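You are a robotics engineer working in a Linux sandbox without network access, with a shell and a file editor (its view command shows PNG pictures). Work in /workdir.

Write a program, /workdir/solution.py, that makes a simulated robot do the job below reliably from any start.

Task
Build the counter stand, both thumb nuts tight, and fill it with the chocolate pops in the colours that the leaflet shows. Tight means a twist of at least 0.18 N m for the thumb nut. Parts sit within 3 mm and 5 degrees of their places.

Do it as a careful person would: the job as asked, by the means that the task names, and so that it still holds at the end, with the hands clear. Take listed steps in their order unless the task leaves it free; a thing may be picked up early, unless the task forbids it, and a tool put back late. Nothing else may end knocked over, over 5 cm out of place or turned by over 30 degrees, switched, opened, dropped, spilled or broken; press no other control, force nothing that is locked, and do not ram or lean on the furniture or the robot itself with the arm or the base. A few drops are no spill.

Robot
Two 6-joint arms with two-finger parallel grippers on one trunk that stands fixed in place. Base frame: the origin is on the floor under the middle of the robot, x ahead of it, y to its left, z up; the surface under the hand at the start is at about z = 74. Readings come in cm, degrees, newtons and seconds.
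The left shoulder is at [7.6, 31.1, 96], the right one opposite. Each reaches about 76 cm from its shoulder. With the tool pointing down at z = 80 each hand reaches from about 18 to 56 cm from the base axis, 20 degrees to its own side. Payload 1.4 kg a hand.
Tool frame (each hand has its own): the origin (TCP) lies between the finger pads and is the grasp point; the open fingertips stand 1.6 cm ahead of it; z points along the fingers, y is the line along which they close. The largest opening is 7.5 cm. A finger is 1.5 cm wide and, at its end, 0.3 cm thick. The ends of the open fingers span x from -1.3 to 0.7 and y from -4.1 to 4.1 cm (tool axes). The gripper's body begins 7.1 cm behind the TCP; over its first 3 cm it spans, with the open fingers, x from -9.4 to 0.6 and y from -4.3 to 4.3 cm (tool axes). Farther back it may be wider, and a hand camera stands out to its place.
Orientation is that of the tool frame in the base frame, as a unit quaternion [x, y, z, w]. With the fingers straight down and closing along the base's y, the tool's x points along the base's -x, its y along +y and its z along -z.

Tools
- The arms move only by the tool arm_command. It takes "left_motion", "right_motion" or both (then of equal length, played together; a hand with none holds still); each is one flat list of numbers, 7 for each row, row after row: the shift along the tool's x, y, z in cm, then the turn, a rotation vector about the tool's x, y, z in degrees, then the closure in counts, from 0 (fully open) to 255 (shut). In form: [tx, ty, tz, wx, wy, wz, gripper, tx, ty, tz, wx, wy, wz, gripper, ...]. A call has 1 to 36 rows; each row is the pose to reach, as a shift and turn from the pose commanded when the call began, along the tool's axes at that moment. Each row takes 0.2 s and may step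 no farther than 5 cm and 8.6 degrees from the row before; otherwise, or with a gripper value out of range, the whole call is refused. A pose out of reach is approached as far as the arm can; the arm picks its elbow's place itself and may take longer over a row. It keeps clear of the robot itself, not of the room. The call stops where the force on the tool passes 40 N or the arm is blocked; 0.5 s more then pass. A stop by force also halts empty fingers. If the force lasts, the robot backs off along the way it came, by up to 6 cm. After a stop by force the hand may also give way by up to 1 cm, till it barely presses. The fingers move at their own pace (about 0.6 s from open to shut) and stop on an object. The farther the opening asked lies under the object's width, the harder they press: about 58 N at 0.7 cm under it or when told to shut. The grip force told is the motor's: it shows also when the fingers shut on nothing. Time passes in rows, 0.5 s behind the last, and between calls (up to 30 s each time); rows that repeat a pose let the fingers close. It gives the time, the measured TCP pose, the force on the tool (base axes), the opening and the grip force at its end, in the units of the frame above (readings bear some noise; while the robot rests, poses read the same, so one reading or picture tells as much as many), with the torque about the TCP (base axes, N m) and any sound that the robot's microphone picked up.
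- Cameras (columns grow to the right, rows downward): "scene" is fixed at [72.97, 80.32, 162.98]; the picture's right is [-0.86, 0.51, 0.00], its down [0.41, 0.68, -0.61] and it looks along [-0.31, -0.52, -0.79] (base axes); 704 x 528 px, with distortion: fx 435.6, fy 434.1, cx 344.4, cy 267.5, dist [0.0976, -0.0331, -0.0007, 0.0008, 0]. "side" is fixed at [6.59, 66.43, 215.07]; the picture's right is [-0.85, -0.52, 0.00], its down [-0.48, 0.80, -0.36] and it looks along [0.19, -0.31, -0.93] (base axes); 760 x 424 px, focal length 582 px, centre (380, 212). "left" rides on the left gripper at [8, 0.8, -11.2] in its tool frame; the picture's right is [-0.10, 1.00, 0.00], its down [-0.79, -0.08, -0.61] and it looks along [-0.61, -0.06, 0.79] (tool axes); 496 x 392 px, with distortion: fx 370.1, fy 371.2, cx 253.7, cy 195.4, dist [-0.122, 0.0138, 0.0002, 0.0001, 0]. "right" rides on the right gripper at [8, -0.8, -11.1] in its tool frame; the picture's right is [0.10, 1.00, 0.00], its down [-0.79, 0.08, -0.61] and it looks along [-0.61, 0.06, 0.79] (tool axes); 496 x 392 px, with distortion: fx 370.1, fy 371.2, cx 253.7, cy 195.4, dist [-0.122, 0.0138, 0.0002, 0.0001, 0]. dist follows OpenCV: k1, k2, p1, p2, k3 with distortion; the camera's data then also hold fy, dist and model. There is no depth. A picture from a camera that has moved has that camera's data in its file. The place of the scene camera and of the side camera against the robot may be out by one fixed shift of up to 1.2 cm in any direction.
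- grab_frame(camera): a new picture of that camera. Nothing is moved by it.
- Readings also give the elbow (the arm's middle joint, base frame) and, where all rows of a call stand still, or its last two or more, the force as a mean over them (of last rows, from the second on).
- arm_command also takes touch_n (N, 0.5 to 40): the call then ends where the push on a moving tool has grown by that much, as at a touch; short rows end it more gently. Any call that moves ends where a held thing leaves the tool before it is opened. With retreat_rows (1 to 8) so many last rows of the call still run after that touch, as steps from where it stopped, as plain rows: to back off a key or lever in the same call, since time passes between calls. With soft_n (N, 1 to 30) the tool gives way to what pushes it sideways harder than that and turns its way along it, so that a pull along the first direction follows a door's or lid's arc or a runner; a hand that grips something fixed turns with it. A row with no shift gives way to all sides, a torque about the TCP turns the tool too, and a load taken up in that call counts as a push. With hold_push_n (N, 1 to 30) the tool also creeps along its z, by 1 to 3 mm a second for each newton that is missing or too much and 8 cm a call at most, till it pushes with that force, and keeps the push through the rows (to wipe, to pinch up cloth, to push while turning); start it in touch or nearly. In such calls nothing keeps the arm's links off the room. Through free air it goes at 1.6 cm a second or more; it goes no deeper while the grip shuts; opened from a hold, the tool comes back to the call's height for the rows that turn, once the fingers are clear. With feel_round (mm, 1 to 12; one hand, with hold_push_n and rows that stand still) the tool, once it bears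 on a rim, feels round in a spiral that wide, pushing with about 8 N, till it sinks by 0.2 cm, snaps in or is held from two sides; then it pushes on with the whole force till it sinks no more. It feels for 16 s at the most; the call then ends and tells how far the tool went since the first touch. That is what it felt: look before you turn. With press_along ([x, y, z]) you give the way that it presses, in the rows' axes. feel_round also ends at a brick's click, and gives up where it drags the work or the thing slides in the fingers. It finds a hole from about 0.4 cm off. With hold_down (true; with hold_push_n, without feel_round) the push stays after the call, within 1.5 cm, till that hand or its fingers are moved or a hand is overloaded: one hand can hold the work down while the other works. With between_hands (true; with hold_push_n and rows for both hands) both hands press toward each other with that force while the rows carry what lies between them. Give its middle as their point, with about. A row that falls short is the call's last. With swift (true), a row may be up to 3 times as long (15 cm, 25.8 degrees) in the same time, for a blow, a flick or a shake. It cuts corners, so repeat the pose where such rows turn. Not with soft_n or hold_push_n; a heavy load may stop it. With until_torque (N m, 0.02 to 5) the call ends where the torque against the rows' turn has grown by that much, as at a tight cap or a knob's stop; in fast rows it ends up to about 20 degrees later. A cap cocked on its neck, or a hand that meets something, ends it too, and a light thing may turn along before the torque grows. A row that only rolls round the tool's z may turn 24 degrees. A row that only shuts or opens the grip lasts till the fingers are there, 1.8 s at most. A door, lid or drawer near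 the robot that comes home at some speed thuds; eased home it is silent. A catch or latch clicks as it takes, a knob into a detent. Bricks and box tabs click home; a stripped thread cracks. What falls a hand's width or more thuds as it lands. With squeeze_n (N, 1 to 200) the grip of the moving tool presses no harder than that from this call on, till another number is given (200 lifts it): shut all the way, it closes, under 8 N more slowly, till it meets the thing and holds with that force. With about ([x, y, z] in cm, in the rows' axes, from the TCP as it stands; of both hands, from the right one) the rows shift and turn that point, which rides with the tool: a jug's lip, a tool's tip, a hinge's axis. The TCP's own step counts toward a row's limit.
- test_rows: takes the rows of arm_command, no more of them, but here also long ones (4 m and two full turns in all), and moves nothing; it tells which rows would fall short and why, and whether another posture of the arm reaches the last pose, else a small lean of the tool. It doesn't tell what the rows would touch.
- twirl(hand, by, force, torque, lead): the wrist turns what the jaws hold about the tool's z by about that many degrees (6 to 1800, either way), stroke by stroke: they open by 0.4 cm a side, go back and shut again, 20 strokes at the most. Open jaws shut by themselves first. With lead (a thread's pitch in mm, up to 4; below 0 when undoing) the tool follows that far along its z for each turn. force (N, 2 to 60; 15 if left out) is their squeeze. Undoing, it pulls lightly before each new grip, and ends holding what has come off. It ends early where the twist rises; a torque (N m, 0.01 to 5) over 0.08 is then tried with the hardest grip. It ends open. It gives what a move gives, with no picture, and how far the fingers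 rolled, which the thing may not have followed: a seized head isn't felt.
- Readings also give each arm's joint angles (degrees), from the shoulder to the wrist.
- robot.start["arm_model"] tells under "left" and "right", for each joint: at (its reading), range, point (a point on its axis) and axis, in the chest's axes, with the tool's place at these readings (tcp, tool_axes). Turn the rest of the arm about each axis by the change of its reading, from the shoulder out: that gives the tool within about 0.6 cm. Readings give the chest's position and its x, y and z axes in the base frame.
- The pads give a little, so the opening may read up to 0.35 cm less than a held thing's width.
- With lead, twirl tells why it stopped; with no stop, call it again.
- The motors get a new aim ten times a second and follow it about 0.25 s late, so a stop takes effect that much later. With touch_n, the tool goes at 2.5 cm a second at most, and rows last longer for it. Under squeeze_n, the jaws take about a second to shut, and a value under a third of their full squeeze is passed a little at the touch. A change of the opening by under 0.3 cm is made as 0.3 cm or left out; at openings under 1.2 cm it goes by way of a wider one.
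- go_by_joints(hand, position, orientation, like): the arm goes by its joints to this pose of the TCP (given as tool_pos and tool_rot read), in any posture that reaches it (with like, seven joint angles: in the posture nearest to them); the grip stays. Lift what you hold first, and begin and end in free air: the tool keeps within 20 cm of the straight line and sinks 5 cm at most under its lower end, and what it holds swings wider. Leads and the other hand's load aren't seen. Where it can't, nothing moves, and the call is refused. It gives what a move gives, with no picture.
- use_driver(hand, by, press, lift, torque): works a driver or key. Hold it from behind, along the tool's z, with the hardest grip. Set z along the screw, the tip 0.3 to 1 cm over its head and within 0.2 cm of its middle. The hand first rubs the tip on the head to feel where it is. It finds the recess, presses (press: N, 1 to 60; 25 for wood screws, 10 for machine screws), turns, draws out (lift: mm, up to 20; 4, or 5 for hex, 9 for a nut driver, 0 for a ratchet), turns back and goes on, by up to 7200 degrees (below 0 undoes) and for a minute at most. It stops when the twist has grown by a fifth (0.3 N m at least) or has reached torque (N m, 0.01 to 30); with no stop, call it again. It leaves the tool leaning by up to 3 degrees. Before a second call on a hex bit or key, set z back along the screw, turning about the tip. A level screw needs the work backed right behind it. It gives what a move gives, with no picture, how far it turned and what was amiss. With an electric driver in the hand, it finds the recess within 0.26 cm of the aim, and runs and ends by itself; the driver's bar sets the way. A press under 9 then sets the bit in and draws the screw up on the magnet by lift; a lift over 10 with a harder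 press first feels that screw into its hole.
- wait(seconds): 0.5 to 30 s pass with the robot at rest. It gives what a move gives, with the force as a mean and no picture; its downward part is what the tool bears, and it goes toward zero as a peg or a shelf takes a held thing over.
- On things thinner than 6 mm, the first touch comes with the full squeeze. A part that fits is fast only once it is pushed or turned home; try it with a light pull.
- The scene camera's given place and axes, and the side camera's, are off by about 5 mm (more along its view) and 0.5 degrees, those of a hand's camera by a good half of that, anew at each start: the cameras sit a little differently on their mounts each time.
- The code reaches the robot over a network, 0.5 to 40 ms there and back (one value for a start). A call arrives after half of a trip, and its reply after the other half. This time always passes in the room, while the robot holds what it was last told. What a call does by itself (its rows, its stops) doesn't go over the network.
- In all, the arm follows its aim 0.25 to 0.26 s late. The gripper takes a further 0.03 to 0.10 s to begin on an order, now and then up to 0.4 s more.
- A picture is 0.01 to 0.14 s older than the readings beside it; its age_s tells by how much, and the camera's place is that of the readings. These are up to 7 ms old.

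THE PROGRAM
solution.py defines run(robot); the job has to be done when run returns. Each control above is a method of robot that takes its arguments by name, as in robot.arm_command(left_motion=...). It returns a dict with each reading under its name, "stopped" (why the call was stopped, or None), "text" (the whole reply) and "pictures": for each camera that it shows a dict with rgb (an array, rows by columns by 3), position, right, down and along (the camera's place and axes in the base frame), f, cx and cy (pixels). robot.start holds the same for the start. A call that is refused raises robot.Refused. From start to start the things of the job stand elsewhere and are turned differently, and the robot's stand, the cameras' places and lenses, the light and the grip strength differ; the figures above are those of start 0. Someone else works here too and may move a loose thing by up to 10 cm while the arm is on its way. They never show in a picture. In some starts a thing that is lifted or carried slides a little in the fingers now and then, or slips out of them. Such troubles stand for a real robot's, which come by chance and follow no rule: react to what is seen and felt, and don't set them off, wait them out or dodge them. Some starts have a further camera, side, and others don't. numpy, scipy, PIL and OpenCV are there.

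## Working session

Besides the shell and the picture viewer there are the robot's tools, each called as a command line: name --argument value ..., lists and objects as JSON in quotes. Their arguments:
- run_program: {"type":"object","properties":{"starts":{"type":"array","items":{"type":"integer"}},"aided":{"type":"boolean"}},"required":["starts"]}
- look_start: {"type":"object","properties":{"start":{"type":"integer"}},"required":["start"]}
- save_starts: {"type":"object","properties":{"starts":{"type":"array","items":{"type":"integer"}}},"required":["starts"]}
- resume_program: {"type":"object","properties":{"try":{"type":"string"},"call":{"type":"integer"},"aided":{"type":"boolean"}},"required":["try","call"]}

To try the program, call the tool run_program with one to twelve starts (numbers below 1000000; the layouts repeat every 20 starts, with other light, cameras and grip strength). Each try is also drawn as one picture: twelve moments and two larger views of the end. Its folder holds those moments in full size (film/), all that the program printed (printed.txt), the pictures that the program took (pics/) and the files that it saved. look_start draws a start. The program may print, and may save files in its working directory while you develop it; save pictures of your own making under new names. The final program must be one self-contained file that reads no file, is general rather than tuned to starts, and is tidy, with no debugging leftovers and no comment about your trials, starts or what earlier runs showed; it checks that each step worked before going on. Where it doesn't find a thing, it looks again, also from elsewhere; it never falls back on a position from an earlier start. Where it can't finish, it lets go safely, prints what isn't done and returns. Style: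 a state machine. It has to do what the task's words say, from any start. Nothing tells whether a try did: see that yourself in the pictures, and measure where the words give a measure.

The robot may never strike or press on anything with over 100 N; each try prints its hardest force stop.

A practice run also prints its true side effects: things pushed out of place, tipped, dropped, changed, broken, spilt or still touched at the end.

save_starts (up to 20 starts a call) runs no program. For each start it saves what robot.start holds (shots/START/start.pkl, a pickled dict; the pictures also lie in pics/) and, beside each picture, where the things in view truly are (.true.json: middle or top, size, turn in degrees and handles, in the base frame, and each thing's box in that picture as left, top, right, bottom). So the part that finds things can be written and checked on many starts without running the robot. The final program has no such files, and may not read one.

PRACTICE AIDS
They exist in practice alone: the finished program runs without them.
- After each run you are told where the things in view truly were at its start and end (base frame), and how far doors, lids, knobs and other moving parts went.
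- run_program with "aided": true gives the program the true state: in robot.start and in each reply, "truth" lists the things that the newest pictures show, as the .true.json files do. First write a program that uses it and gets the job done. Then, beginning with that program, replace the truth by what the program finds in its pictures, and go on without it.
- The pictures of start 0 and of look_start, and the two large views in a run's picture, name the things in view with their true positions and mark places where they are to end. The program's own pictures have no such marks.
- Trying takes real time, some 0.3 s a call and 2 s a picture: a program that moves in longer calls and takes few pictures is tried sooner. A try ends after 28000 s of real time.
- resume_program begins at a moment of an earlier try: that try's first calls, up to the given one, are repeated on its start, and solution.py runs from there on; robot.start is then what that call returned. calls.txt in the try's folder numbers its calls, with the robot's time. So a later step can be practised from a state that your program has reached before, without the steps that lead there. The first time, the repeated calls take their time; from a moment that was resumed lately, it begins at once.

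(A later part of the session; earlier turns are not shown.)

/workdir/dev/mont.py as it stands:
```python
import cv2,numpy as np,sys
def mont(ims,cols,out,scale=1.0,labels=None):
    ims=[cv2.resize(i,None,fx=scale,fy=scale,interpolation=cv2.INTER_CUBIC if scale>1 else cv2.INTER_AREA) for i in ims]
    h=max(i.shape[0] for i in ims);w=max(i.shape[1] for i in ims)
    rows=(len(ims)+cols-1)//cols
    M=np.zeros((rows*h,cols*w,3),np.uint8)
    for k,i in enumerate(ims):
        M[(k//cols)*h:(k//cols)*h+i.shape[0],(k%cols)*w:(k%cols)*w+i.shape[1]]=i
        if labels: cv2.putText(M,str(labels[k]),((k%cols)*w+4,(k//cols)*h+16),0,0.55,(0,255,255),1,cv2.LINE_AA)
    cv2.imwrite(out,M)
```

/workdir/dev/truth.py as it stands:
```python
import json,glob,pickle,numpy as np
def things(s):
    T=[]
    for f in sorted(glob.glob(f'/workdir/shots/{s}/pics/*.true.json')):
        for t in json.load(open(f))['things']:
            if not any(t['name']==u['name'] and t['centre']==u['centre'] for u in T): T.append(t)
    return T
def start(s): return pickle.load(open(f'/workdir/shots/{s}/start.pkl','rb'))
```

View /workdir/v/sc8.png

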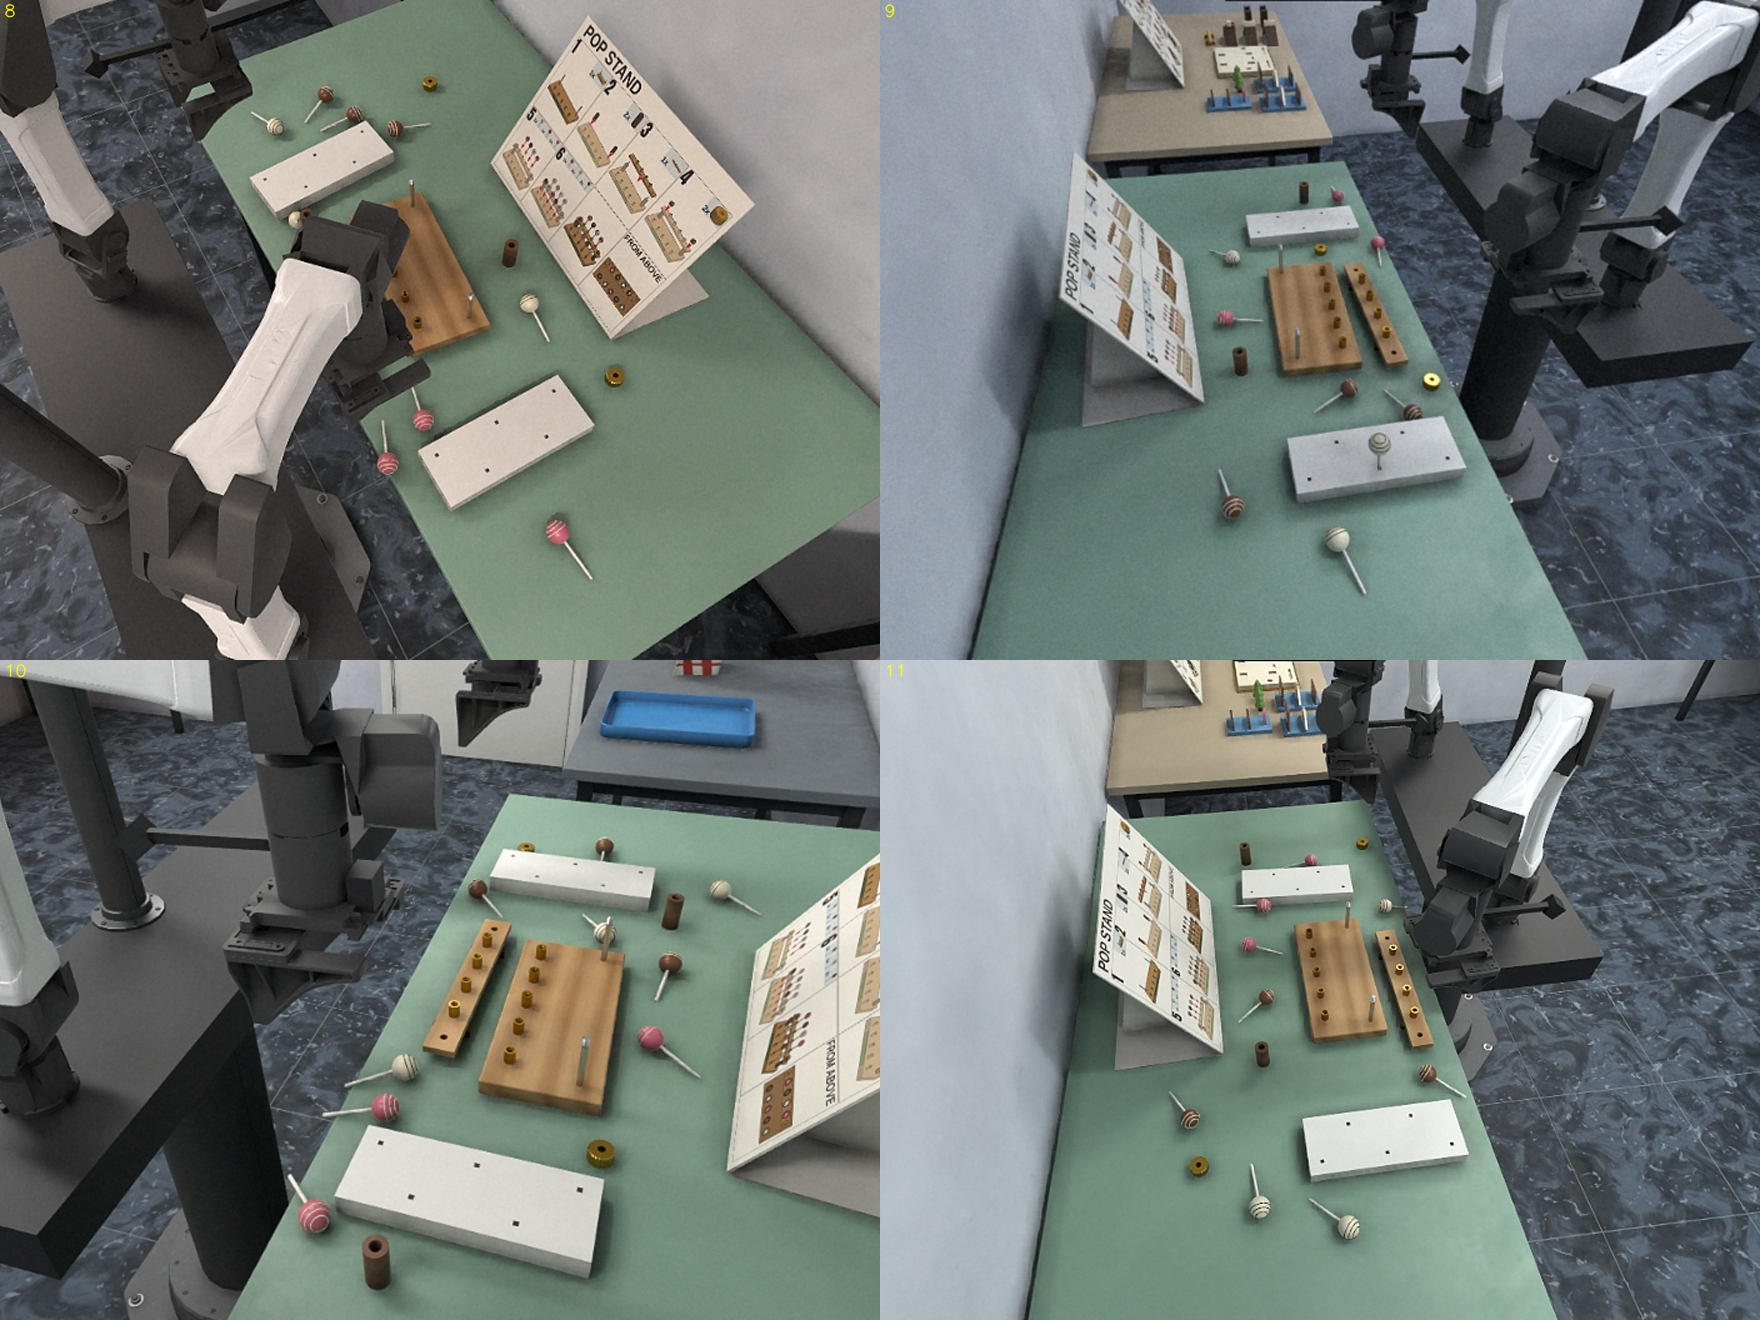

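View /workdir/v/sc12.png

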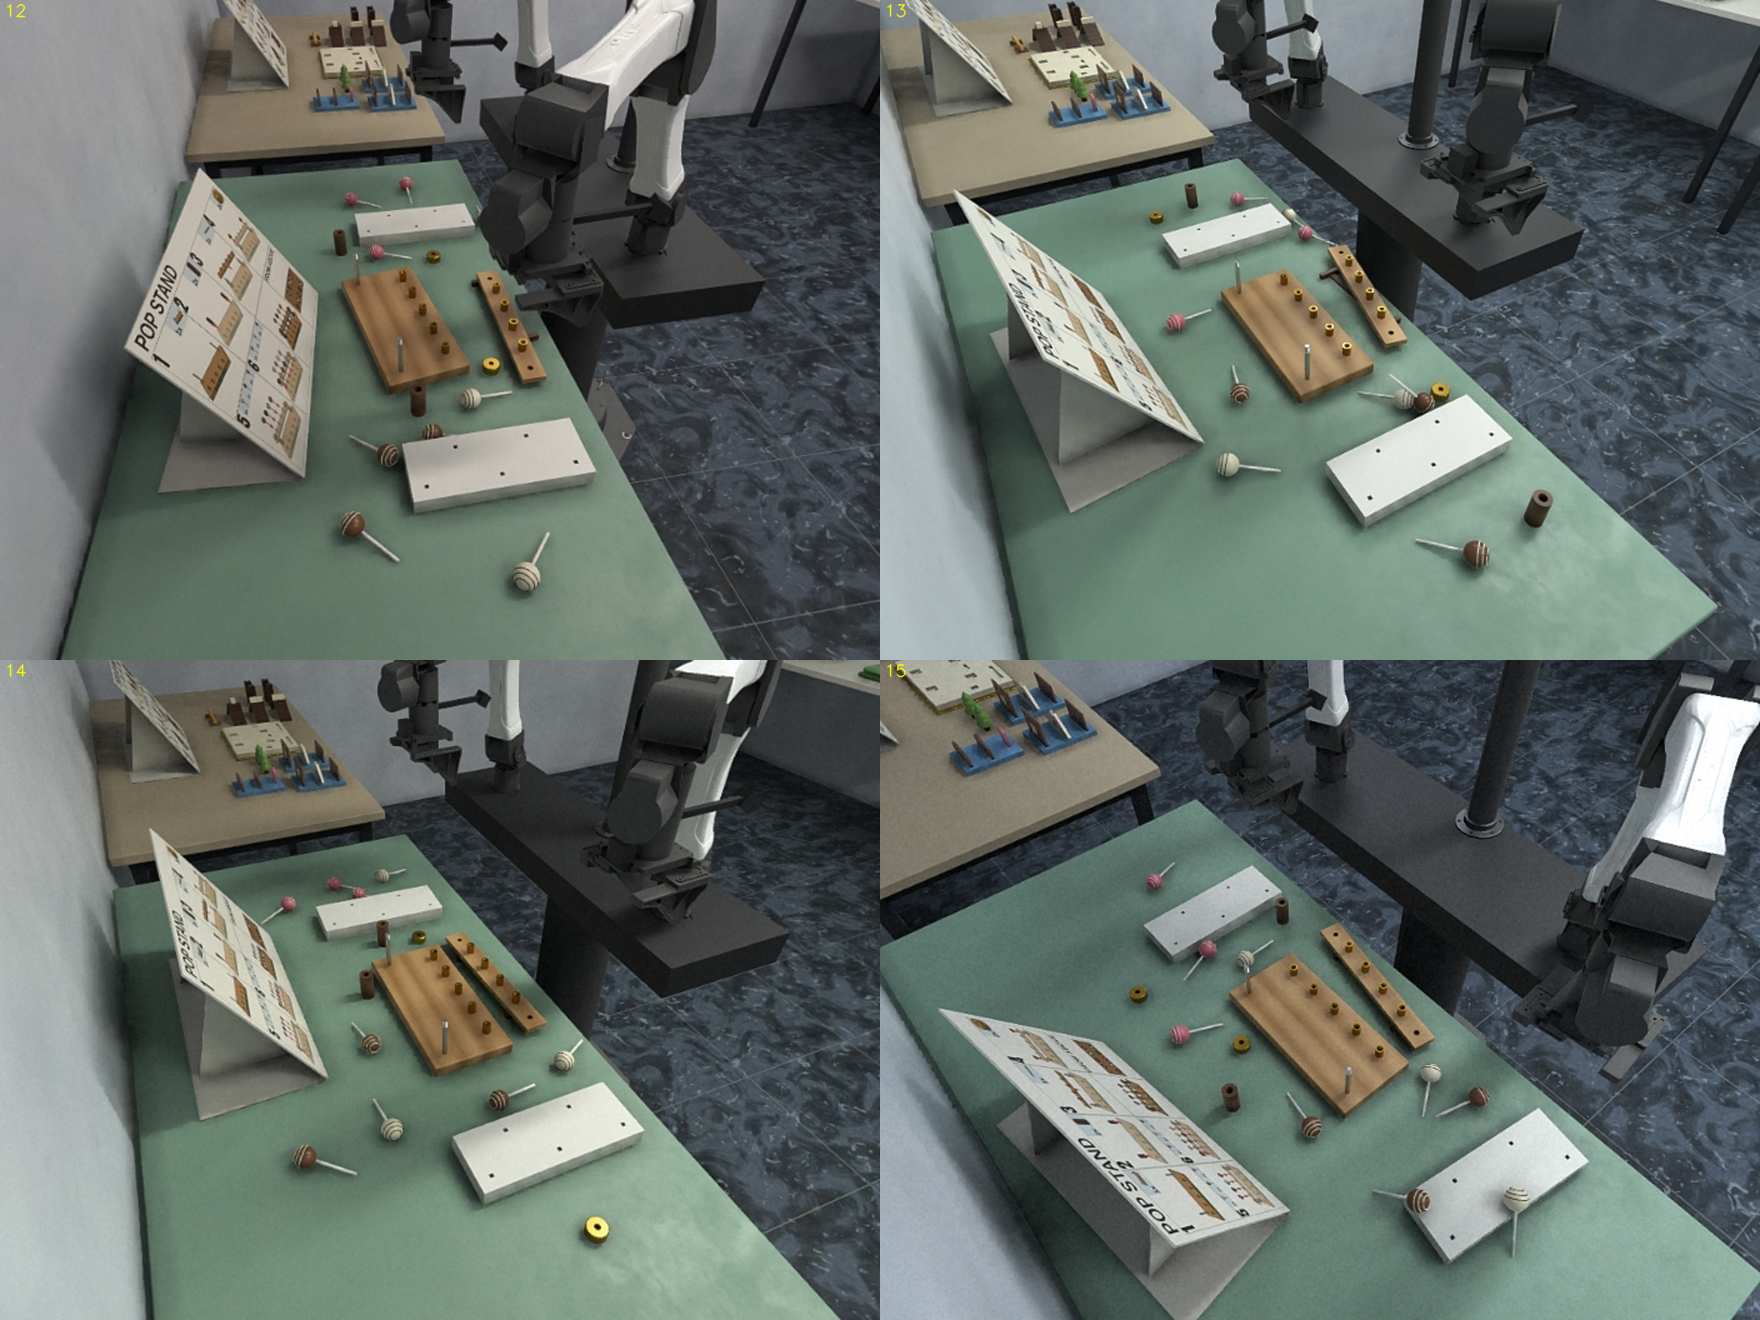

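View /workdir/v/sc16.png

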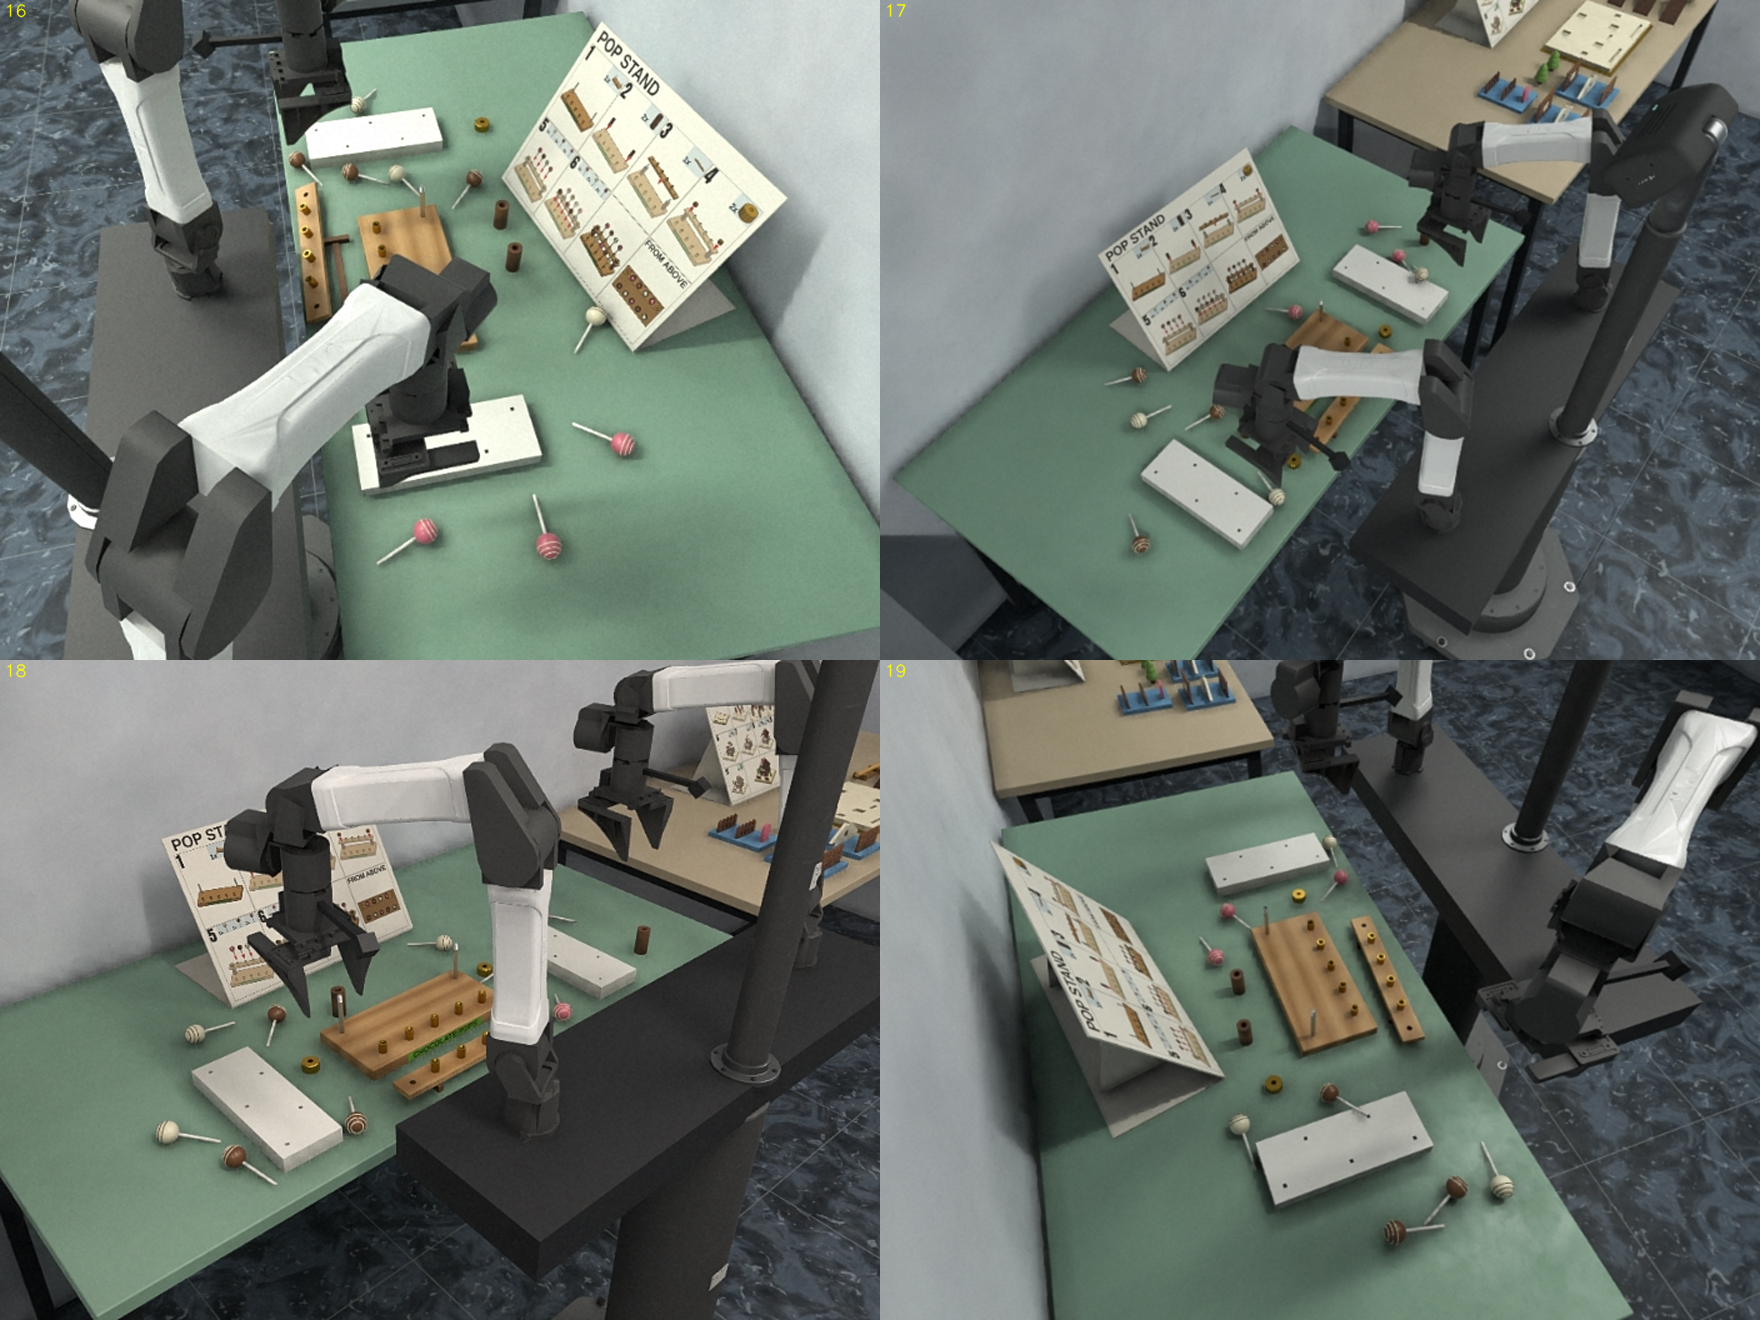

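look_start --start 4

```text
clock: 0.0
left_tool_pos: [29.42, 15.92, 98.95]
left_tool_rot: [0.0, 1.0, 0.0, 0.003]
left_wrist_force: [-0.2, 0.2, -0.8]
left_moment: [-0.02, -0.02, -0.01]
left_finger_gap: 7.5
left_gripper_force: 0.1
left_joint angles: [26.9, 8.4, 0.0, 93.4, 78.0, 90.1, 26.9]
left_elbow: [11.21, 27.29, 122.11]
right_tool_pos: [26.0, -8.4, 98.85]
right_tool_rot: [-0.001, 1.0, -0.001, 0.0]
right_wrist_force: [0.6, 1.0, 0.0]
right_moment: [0.02, -0.01, -0.03]
right_finger_gap: 7.5
right_gripper_force: 0.1
right_joint angles: [41.6, 11.9, 0.0, 89.5, 78.7, 90.1, 41.5]
right_elbow: [11.5, -25.1, 121.8]
chest position: [-0.0, -0.02, 96.0]
chest axes: [[1.0, 0.0, 0.0], [0.0, 1.0, 0.0], [0.0, 0.0, 1.0]]
pictures: runs/002_start4/pics/000_scene.png, runs/002_start4/pics/000_right.png, runs/002_start4/pics/000_left.png, runs/002_start4/pics/000_side.png
```

```bash
cd /workdir; python3 -c "
import sys;sys.path.insert(0,'dev')
from mont import *
a=cv2.imread('shots/4/pics/000_scene.png')[90:340,70:320]
b=cv2.imread('shots/16/pics/000_scene.png')[20:290,390:640]
mont([a,b],2,'v/a.png',3.6)
"
```

```text
(no output)
```

View /workdir/v/a.png

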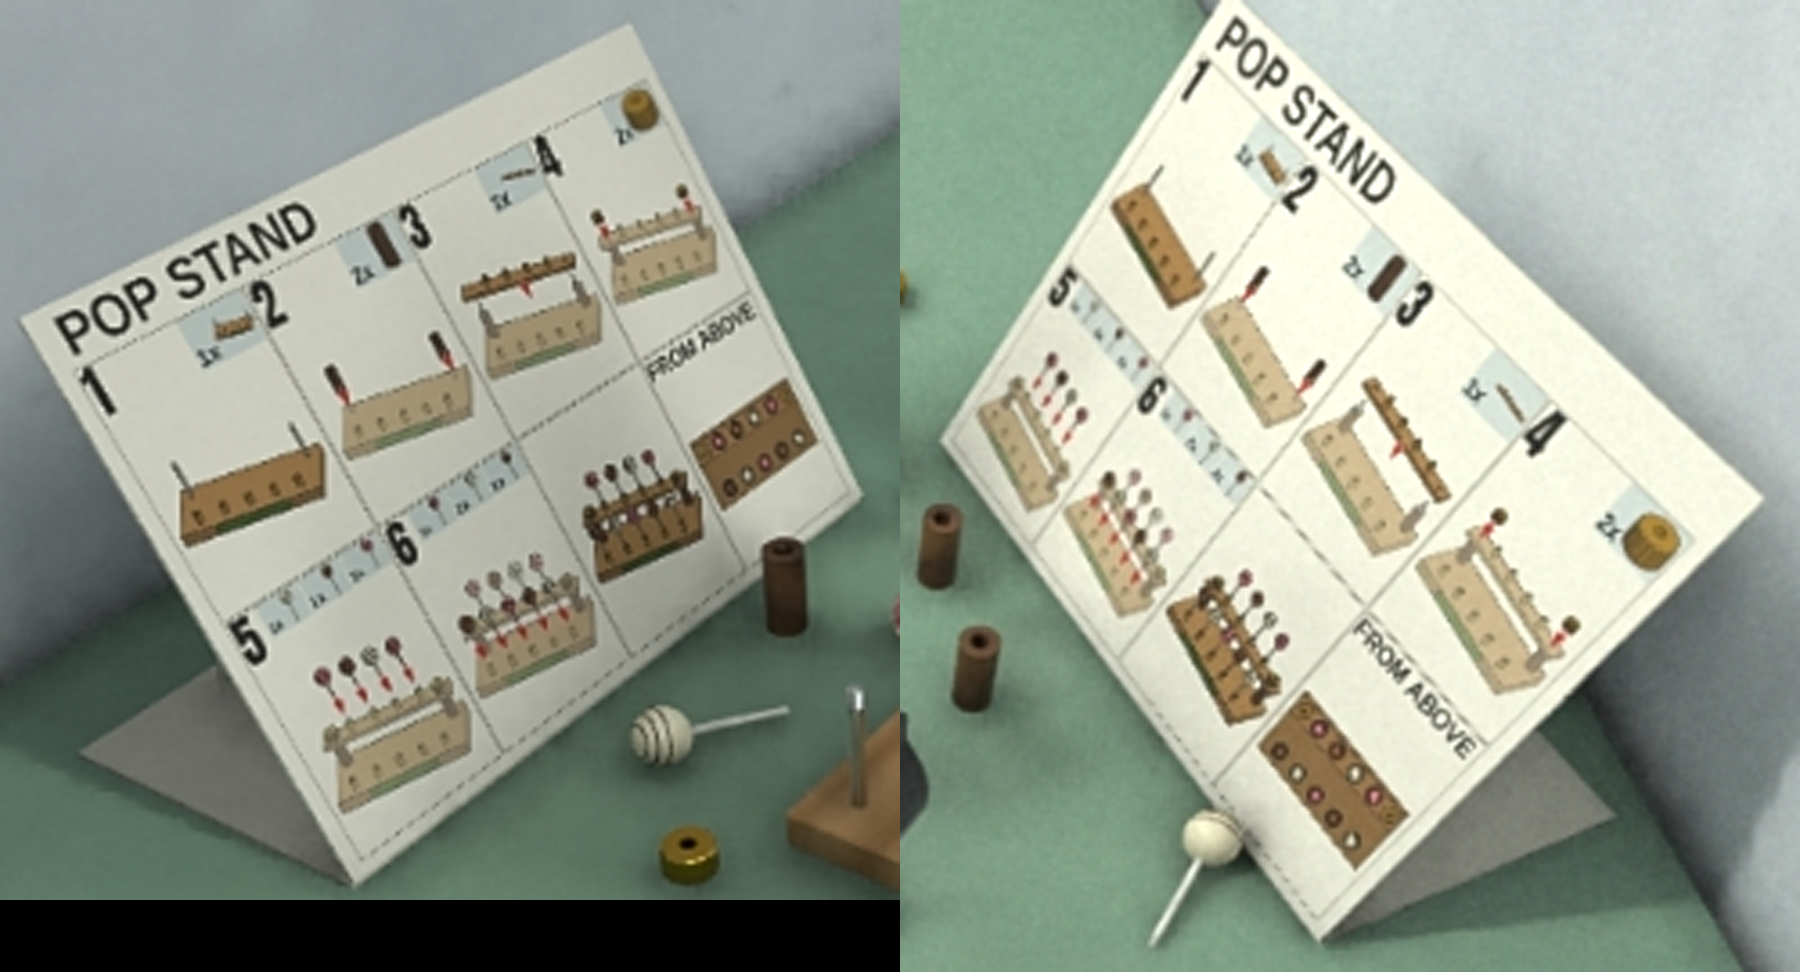

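```bash
cd /workdir; python3 -c "
import sys;sys.path.insert(0,'dev')
from mont import *
def c(s,x,y,r=55):
    im=cv2.imread(f'shots/{s}/pics/000_scene.png'); im=cv2.copyMakeBorder(im,100,100,100,100,0)
    return im[y-r+100:y+r+100,x-r+100:x+r+100]
L=[(2,455,245),(3,210,205),(5,530,350),(6,575,300),(7,520,375),(8,480,215),(10,630,330),(18,300,195),(17,300,220),(4,270,220),(12,235,250),(11,245,205)]
mont([c(*l) for l in L],4,'v/a.png',4,[l[0] for l in L])
"
```

```text
(no output)
```

View /workdir/v/a.png

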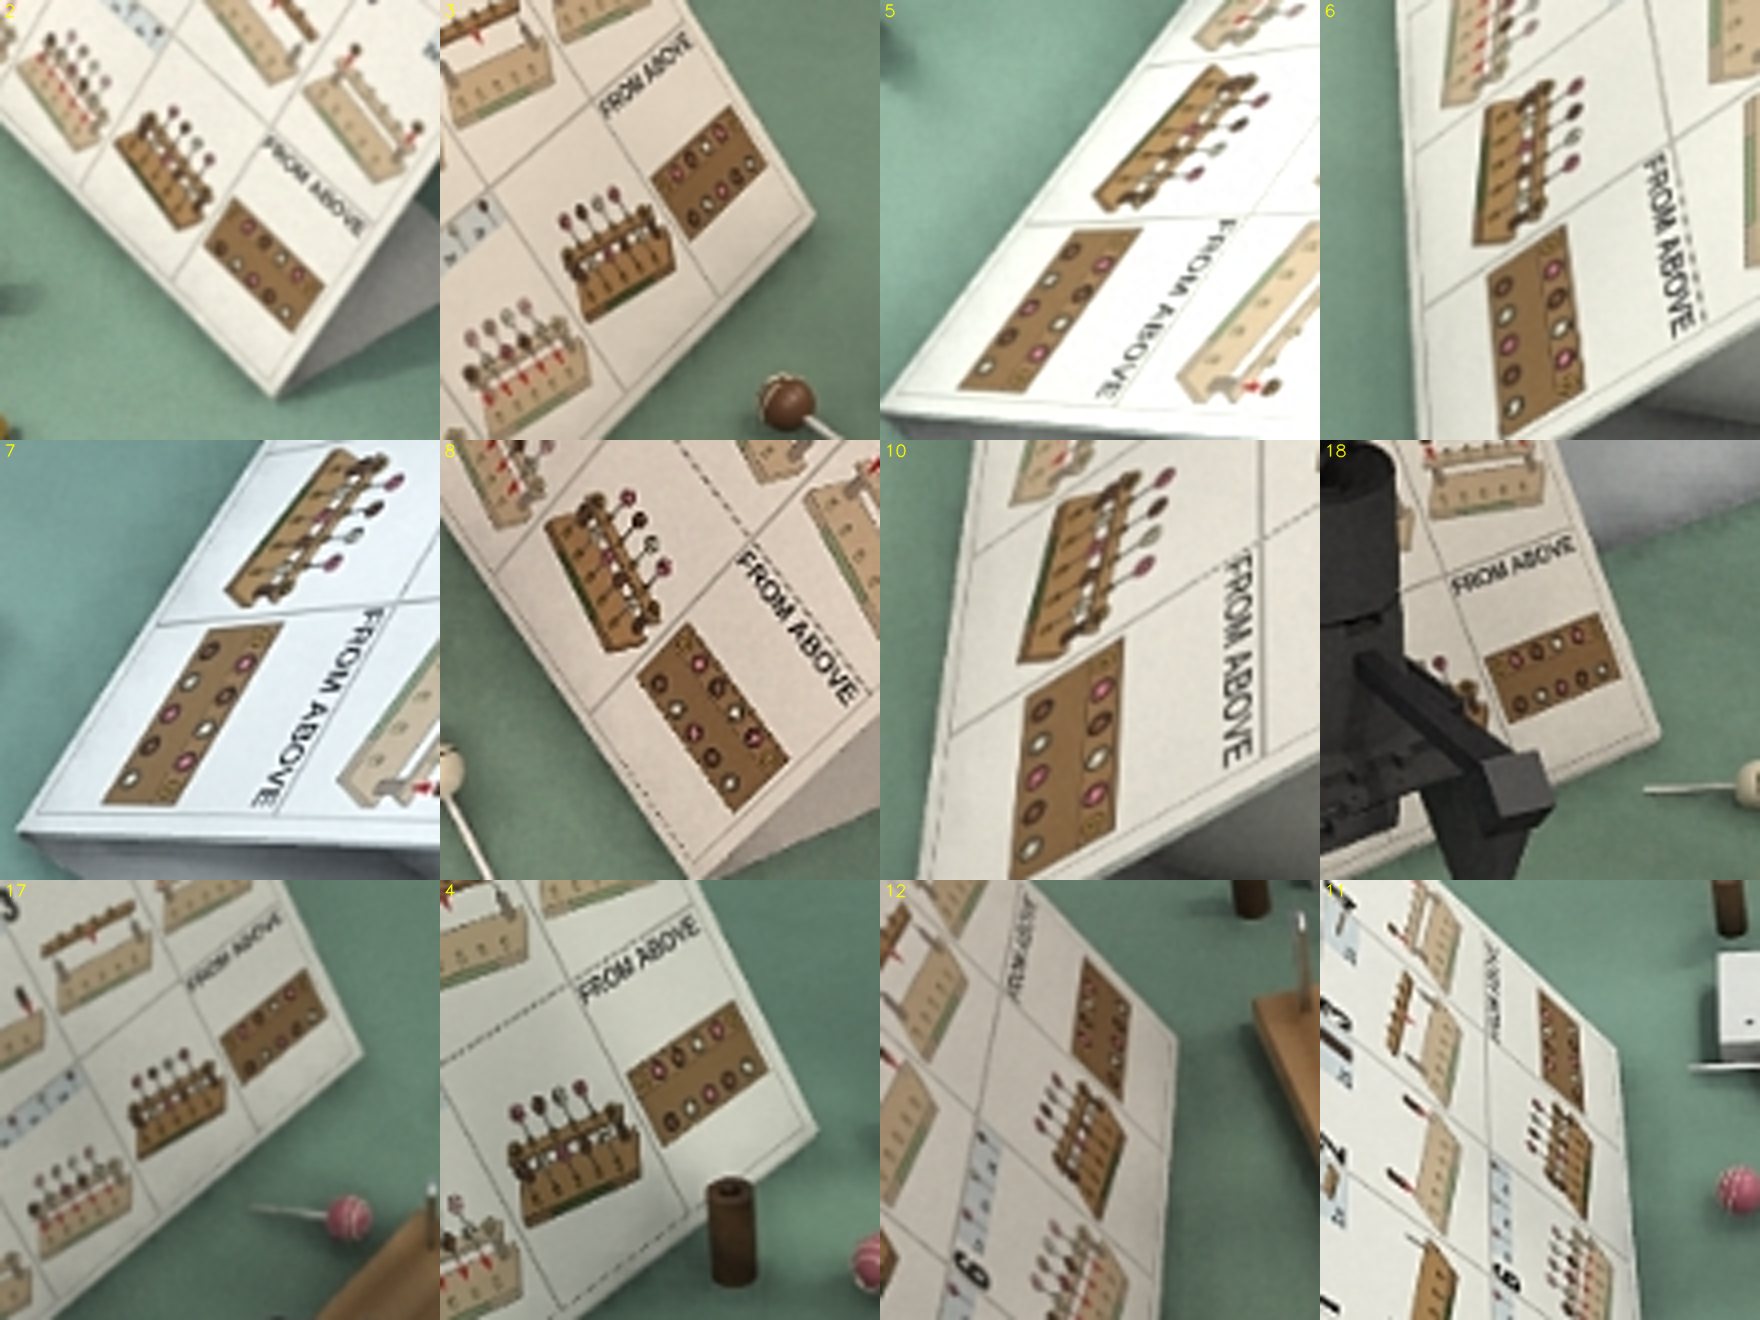

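```bash
cd /workdir; python3 -c "
import sys;sys.path.insert(0,'dev')
from mont import *
mont([cv2.imread(f'shots/{s}/pics/000_{h}.png') for s in (4,5,7,11,12,16) for h in ('left','right')],4,'v/a.png',1,[f'{s}{h}' for s in (4,5,7,11,12,16) for h in 'LR'])
from truth import *
for s in range(20):
    p=start(s)['pictures']; print(s,list(p), p['left']['f'],p['left']['cx'],p['left']['cy'],p['left']['rgb'].shape,p['left']['dist'],p['right']['f'])
"; ls runs/*
```

```text
0 ['scene', 'right', 'left', 'side'] 370.1 253.7 195.4 (392, 496, 3) [-1.22e-01  1.38e-02  2.00e-04  1.00e-04  0.00e+00] 370.1
1 ['scene', 'right', 'left', 'side'] 370.1 253.7 195.4 (392, 496, 3) [-1.22e-01  1.38e-02  2.00e-04  1.00e-04  0.00e+00] 370.1
2 ['scene', 'right', 'left', 'side'] 370.1 253.7 195.4 (392, 496, 3) [-1.22e-01  1.38e-02  2.00e-04  1.00e-04  0.00e+00] 370.1
3 ['scene', 'right', 'left', 'side'] 370.1 253.7 195.4 (392, 496, 3) [-1.22e-01  1.38e-02  2.00e-04  1.00e-04  0.00e+00] 370.1
4 ['scene', 'right', 'left', 'side'] 370.1 253.7 195.4 (392, 496, 3) [-1.22e-01  1.38e-02  2.00e-04  1.00e-04  0.00e+00] 370.1
5 ['scene', 'right', 'left', 'side'] 370.1 253.7 195.4 (392, 496, 3) [-1.22e-01  1.38e-02  2.00e-04  1.00e-04  0.00e+00] 370.1
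6 ['scene', 'right', 'left', 'side'] 370.1 253.7 195.4 (392, 496, 3) [-1.22e-01  1.38e-02  2.00e-04  1.00e-04  0.00e+00] 370.1
7 ['scene', 'right', 'left', 'side'] 370.1 253.7 195.4 (392, 496, 3) [-1.22e-01  1.38e-02  2.00e-04  1.00e-04  0.00e+00] 370.1
8 ['scene', 'right', 'left', 'side'] 370.1 253.7 195.4 (392, 496, 3) [-1.22e-01  1.38e-02  2.00e-04  1.00e-04  0.00e+00] 370.1
9 ['scene', 'right', 'left', 'side'] 370.1 253.7 195.4 (392, 496, 3) [-1.22e-01  1.38e-02  2.00e-04  1.00e-04  0.00e+00] 370.1
10 ['scene', 'right', 'left', 'side'] 370.1 253.7 195.4 (392, 496, 3) [-1.22e-01  1.38e-02  2.00e-04  1.00e-04  0.00e+00] 370.1
11 ['scene', 'right', 'left', 'side'] 370.1 253.7 195.4 (392, 496, 3) [-1.22e-01  1.38e-02  2.00e-04  1.00e-04  0.00e+00] 370.1
12 ['scene', 'right', 'left', 'side'] 370.1 253.7 195.4 (392, 496, 3) [-1.22e-01  1.38e-02  2.00e-04  1.00e-04  0.00e+00] 370.1
13 ['scene', 'right', 'left', 'side'] 370.1 253.7 195.4 (392, 496, 3) [-1.22e-01  1.38e-02  2.00e-04  1.00e-04  0.00e+00] 370.1
14 ['scene', 'right', 'left', 'side'] 370.1 253.7 195.4 (392, 496, 3) [-1.22e-01  1.38e-02  2.00e-04  1.00e-04  0.00e+00] 370.1
15 ['scene', 'right', 'left', 'side'] 370.1 253.7 195.4 (392, 496, 3) [-1.22e-01  1.38e-02  2.00e-04  1.00e-04  0.00e+00] 370.1
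16 ['scene', 'right', 'left', 'side'] 370.1 253.7 195.4 (392, 496, 3) [-1.22e-01  1.38e-02  2.00e-04  1.00e-04  0.00e+00] 370.1
17 ['scene', 'right', 'left', 'side'] 370.1 253.7 195.4 (392, 496, 3) [-1.22e-01  1.38e-02  2.00e-04  1.00e-04  0.00e+00] 370.1
18 ['scene', 'right', 'left', 'side'] 370.1 253.7 195.4 (392, 496, 3) [-1.22e-01  1.38e-02  2.00e-04  1.00e-04  0.00e+00] 370.1
19 ['scene', 'right', 'left', 'side'] 370.1 253.7 195.4 (392, 496, 3) [-1.22e-01  1.38e-02  2.00e-04  1.00e-04  0.00e+00] 370.1
pics
```

View /workdir/v/a.png

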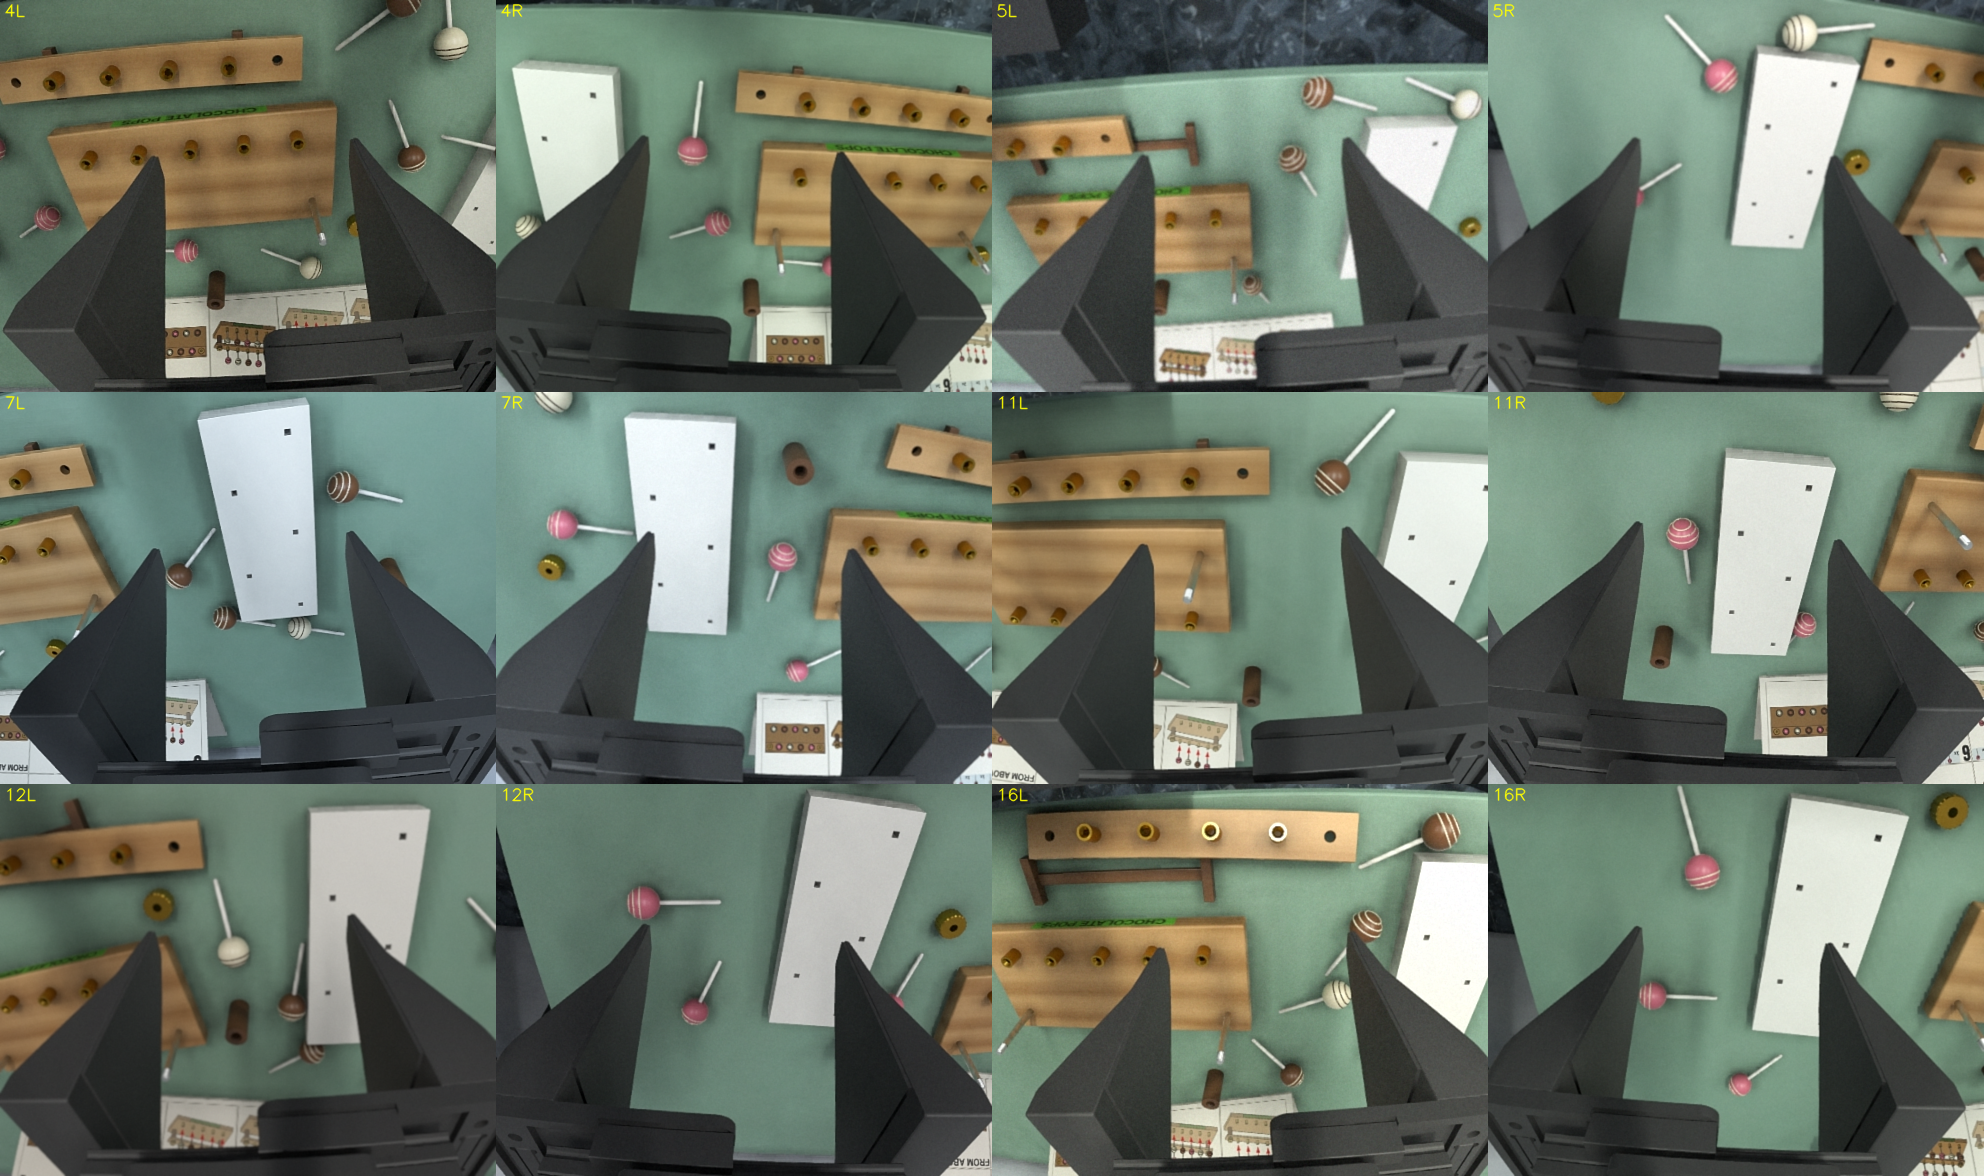

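View /workdir/runs/002_start4/pics/000_scene.png

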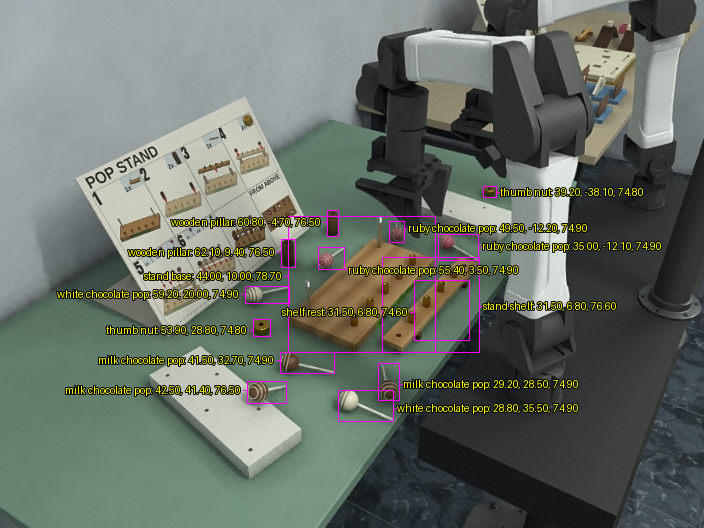

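```bash
cd /workdir; python3 -c "
import sys;sys.path.insert(0,'dev')
from truth import *
from scipy.spatial.transform import Rotation as Ro
np.set_printoptions(precision=3,suppress=True,linewidth=150)
for s in (0,4,11):
  for h in ('left','right'):
    m=start(s)['arm_model'][h]
    P=np.array(m['point']);A=np.array(m['axis']);at=np.array(m['at'])
    # move to reference q
    q=np.array([0,0,0,90,0,90,0.])
    R=np.eye(3);t=np.zeros(3);out=[]
    for i in range(7):
        if i==2: continue
        out.append(np.r_[R@P[i]+t,R@A[i]])
        r=Ro.from_rotvec(A[i]/np.linalg.norm(A[i])*np.radians(q[i]-at[i])).as_matrix()
        t=R@(P[i]-r@P[i])+t; R=R@r
    print(s,h);print(np.array(out));print(R@np.array(m['tcp'])+t,(R@np.array(m['tool_axes']).T).ravel())
"
```

```text
0 left
[[ 6.    30.    -4.09   0.     0.    -1.   ]
 [ 8.    29.997  0.    -0.     1.     0.   ]
 [ 8.002 29.996 26.404 -0.     1.    -0.   ]
 [32.502 29.995 32.397 -0.     1.     0.   ]
 [39.894 30.    36.339 -0.    -0.     1.   ]
 [43.433 30.005 32.398 -1.    -0.    -0.   ]]
[56.525 29.997 28.002] [ 0. -0.  1.  0.  1.  0. -1.  0.  0.]
0 right
[[  6.    -30.     -4.09    0.      0.      1.   ]
 [  8.002 -29.998   0.     -0.      1.      0.   ]
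 [  8.001 -30.003  26.401  -0.      1.      0.   ]
 [ 32.505 -29.995  32.397  -0.      1.      0.   ]
 [ 39.902 -29.997  36.346   0.      0.     -1.   ]
 [ 43.426 -29.998  32.39    1.      0.      0.   ]]
[ 56.527 -29.994  27.994] [ 0. -0.  1.  0.  1.  0. -1.  0.  0.]
4 left
[[ 6.    30.    -4.09   0.     0.    -1.   ]
 [ 7.999 29.993  0.     0.     1.     0.   ]
 [ 7.997 29.997 26.403  0.     1.    -0.   ]
 [32.504 30.002 32.399  0.     1.    -0.   ]
 [39.904 30.002 36.342  0.    -0.     1.   ]
 [43.434 30.001 32.398 -1.    -0.     0.   ]]
[56.531 30.002 27.999] [-0. -0.  1. -0.  1.  0. -1. -0. -0.]
4 right
[[  6.    -30.     -4.09    0.      0.      1.   ]
 [  7.997 -29.995   0.      0.      1.      0.   ]
 [  8.002 -29.998  26.404   0.      1.     -0.   ]
 [ 32.495 -29.996  32.403   0.      1.      0.   ]
 [ 39.899 -29.995  36.359   0.     -0.     -1.   ]
 [ 43.425 -29.997  32.412   1.      0.      0.   ]]
[ 56.525 -29.998  28.011] [ 0. -0.  1. -0.  1.  0. -1. -0.  0.]
11 left
[[ 6.    30.    -4.09   0.     0.    -1.   ]
 [ 7.997 29.995  0.    -0.     1.     0.   ]
 [ 8.    29.999 26.402 -0.     1.    -0.   ]
 [32.501 30.    32.392 -0.     1.    -0.   ]
 [39.897 30.002 36.348  0.     0.     1.   ]
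 [43.422 30.001 32.394 -1.     0.     0.   ]]
[56.529 29.998 27.993] [-0.  0.  1.  0.  1. -0. -1.  0. -0.]
11 right
[[  6.    -30.     -4.09    0.      0.      1.   ]
 [  7.997 -29.999   0.      0.      1.      0.   ]
 [  8.001 -29.994  26.399   0.      1.     -0.   ]
 [ 32.499 -29.994  32.402   0.      1.     -0.   ]
 [ 39.902 -30.006  36.351   0.      0.     -1.   ]
 [ 43.429 -30.002  32.399   1.     -0.     -0.   ]]
[ 56.533 -30.002  28.006] [-0.  0.  1.  0.  1. -0. -1.  0. -0.]
```

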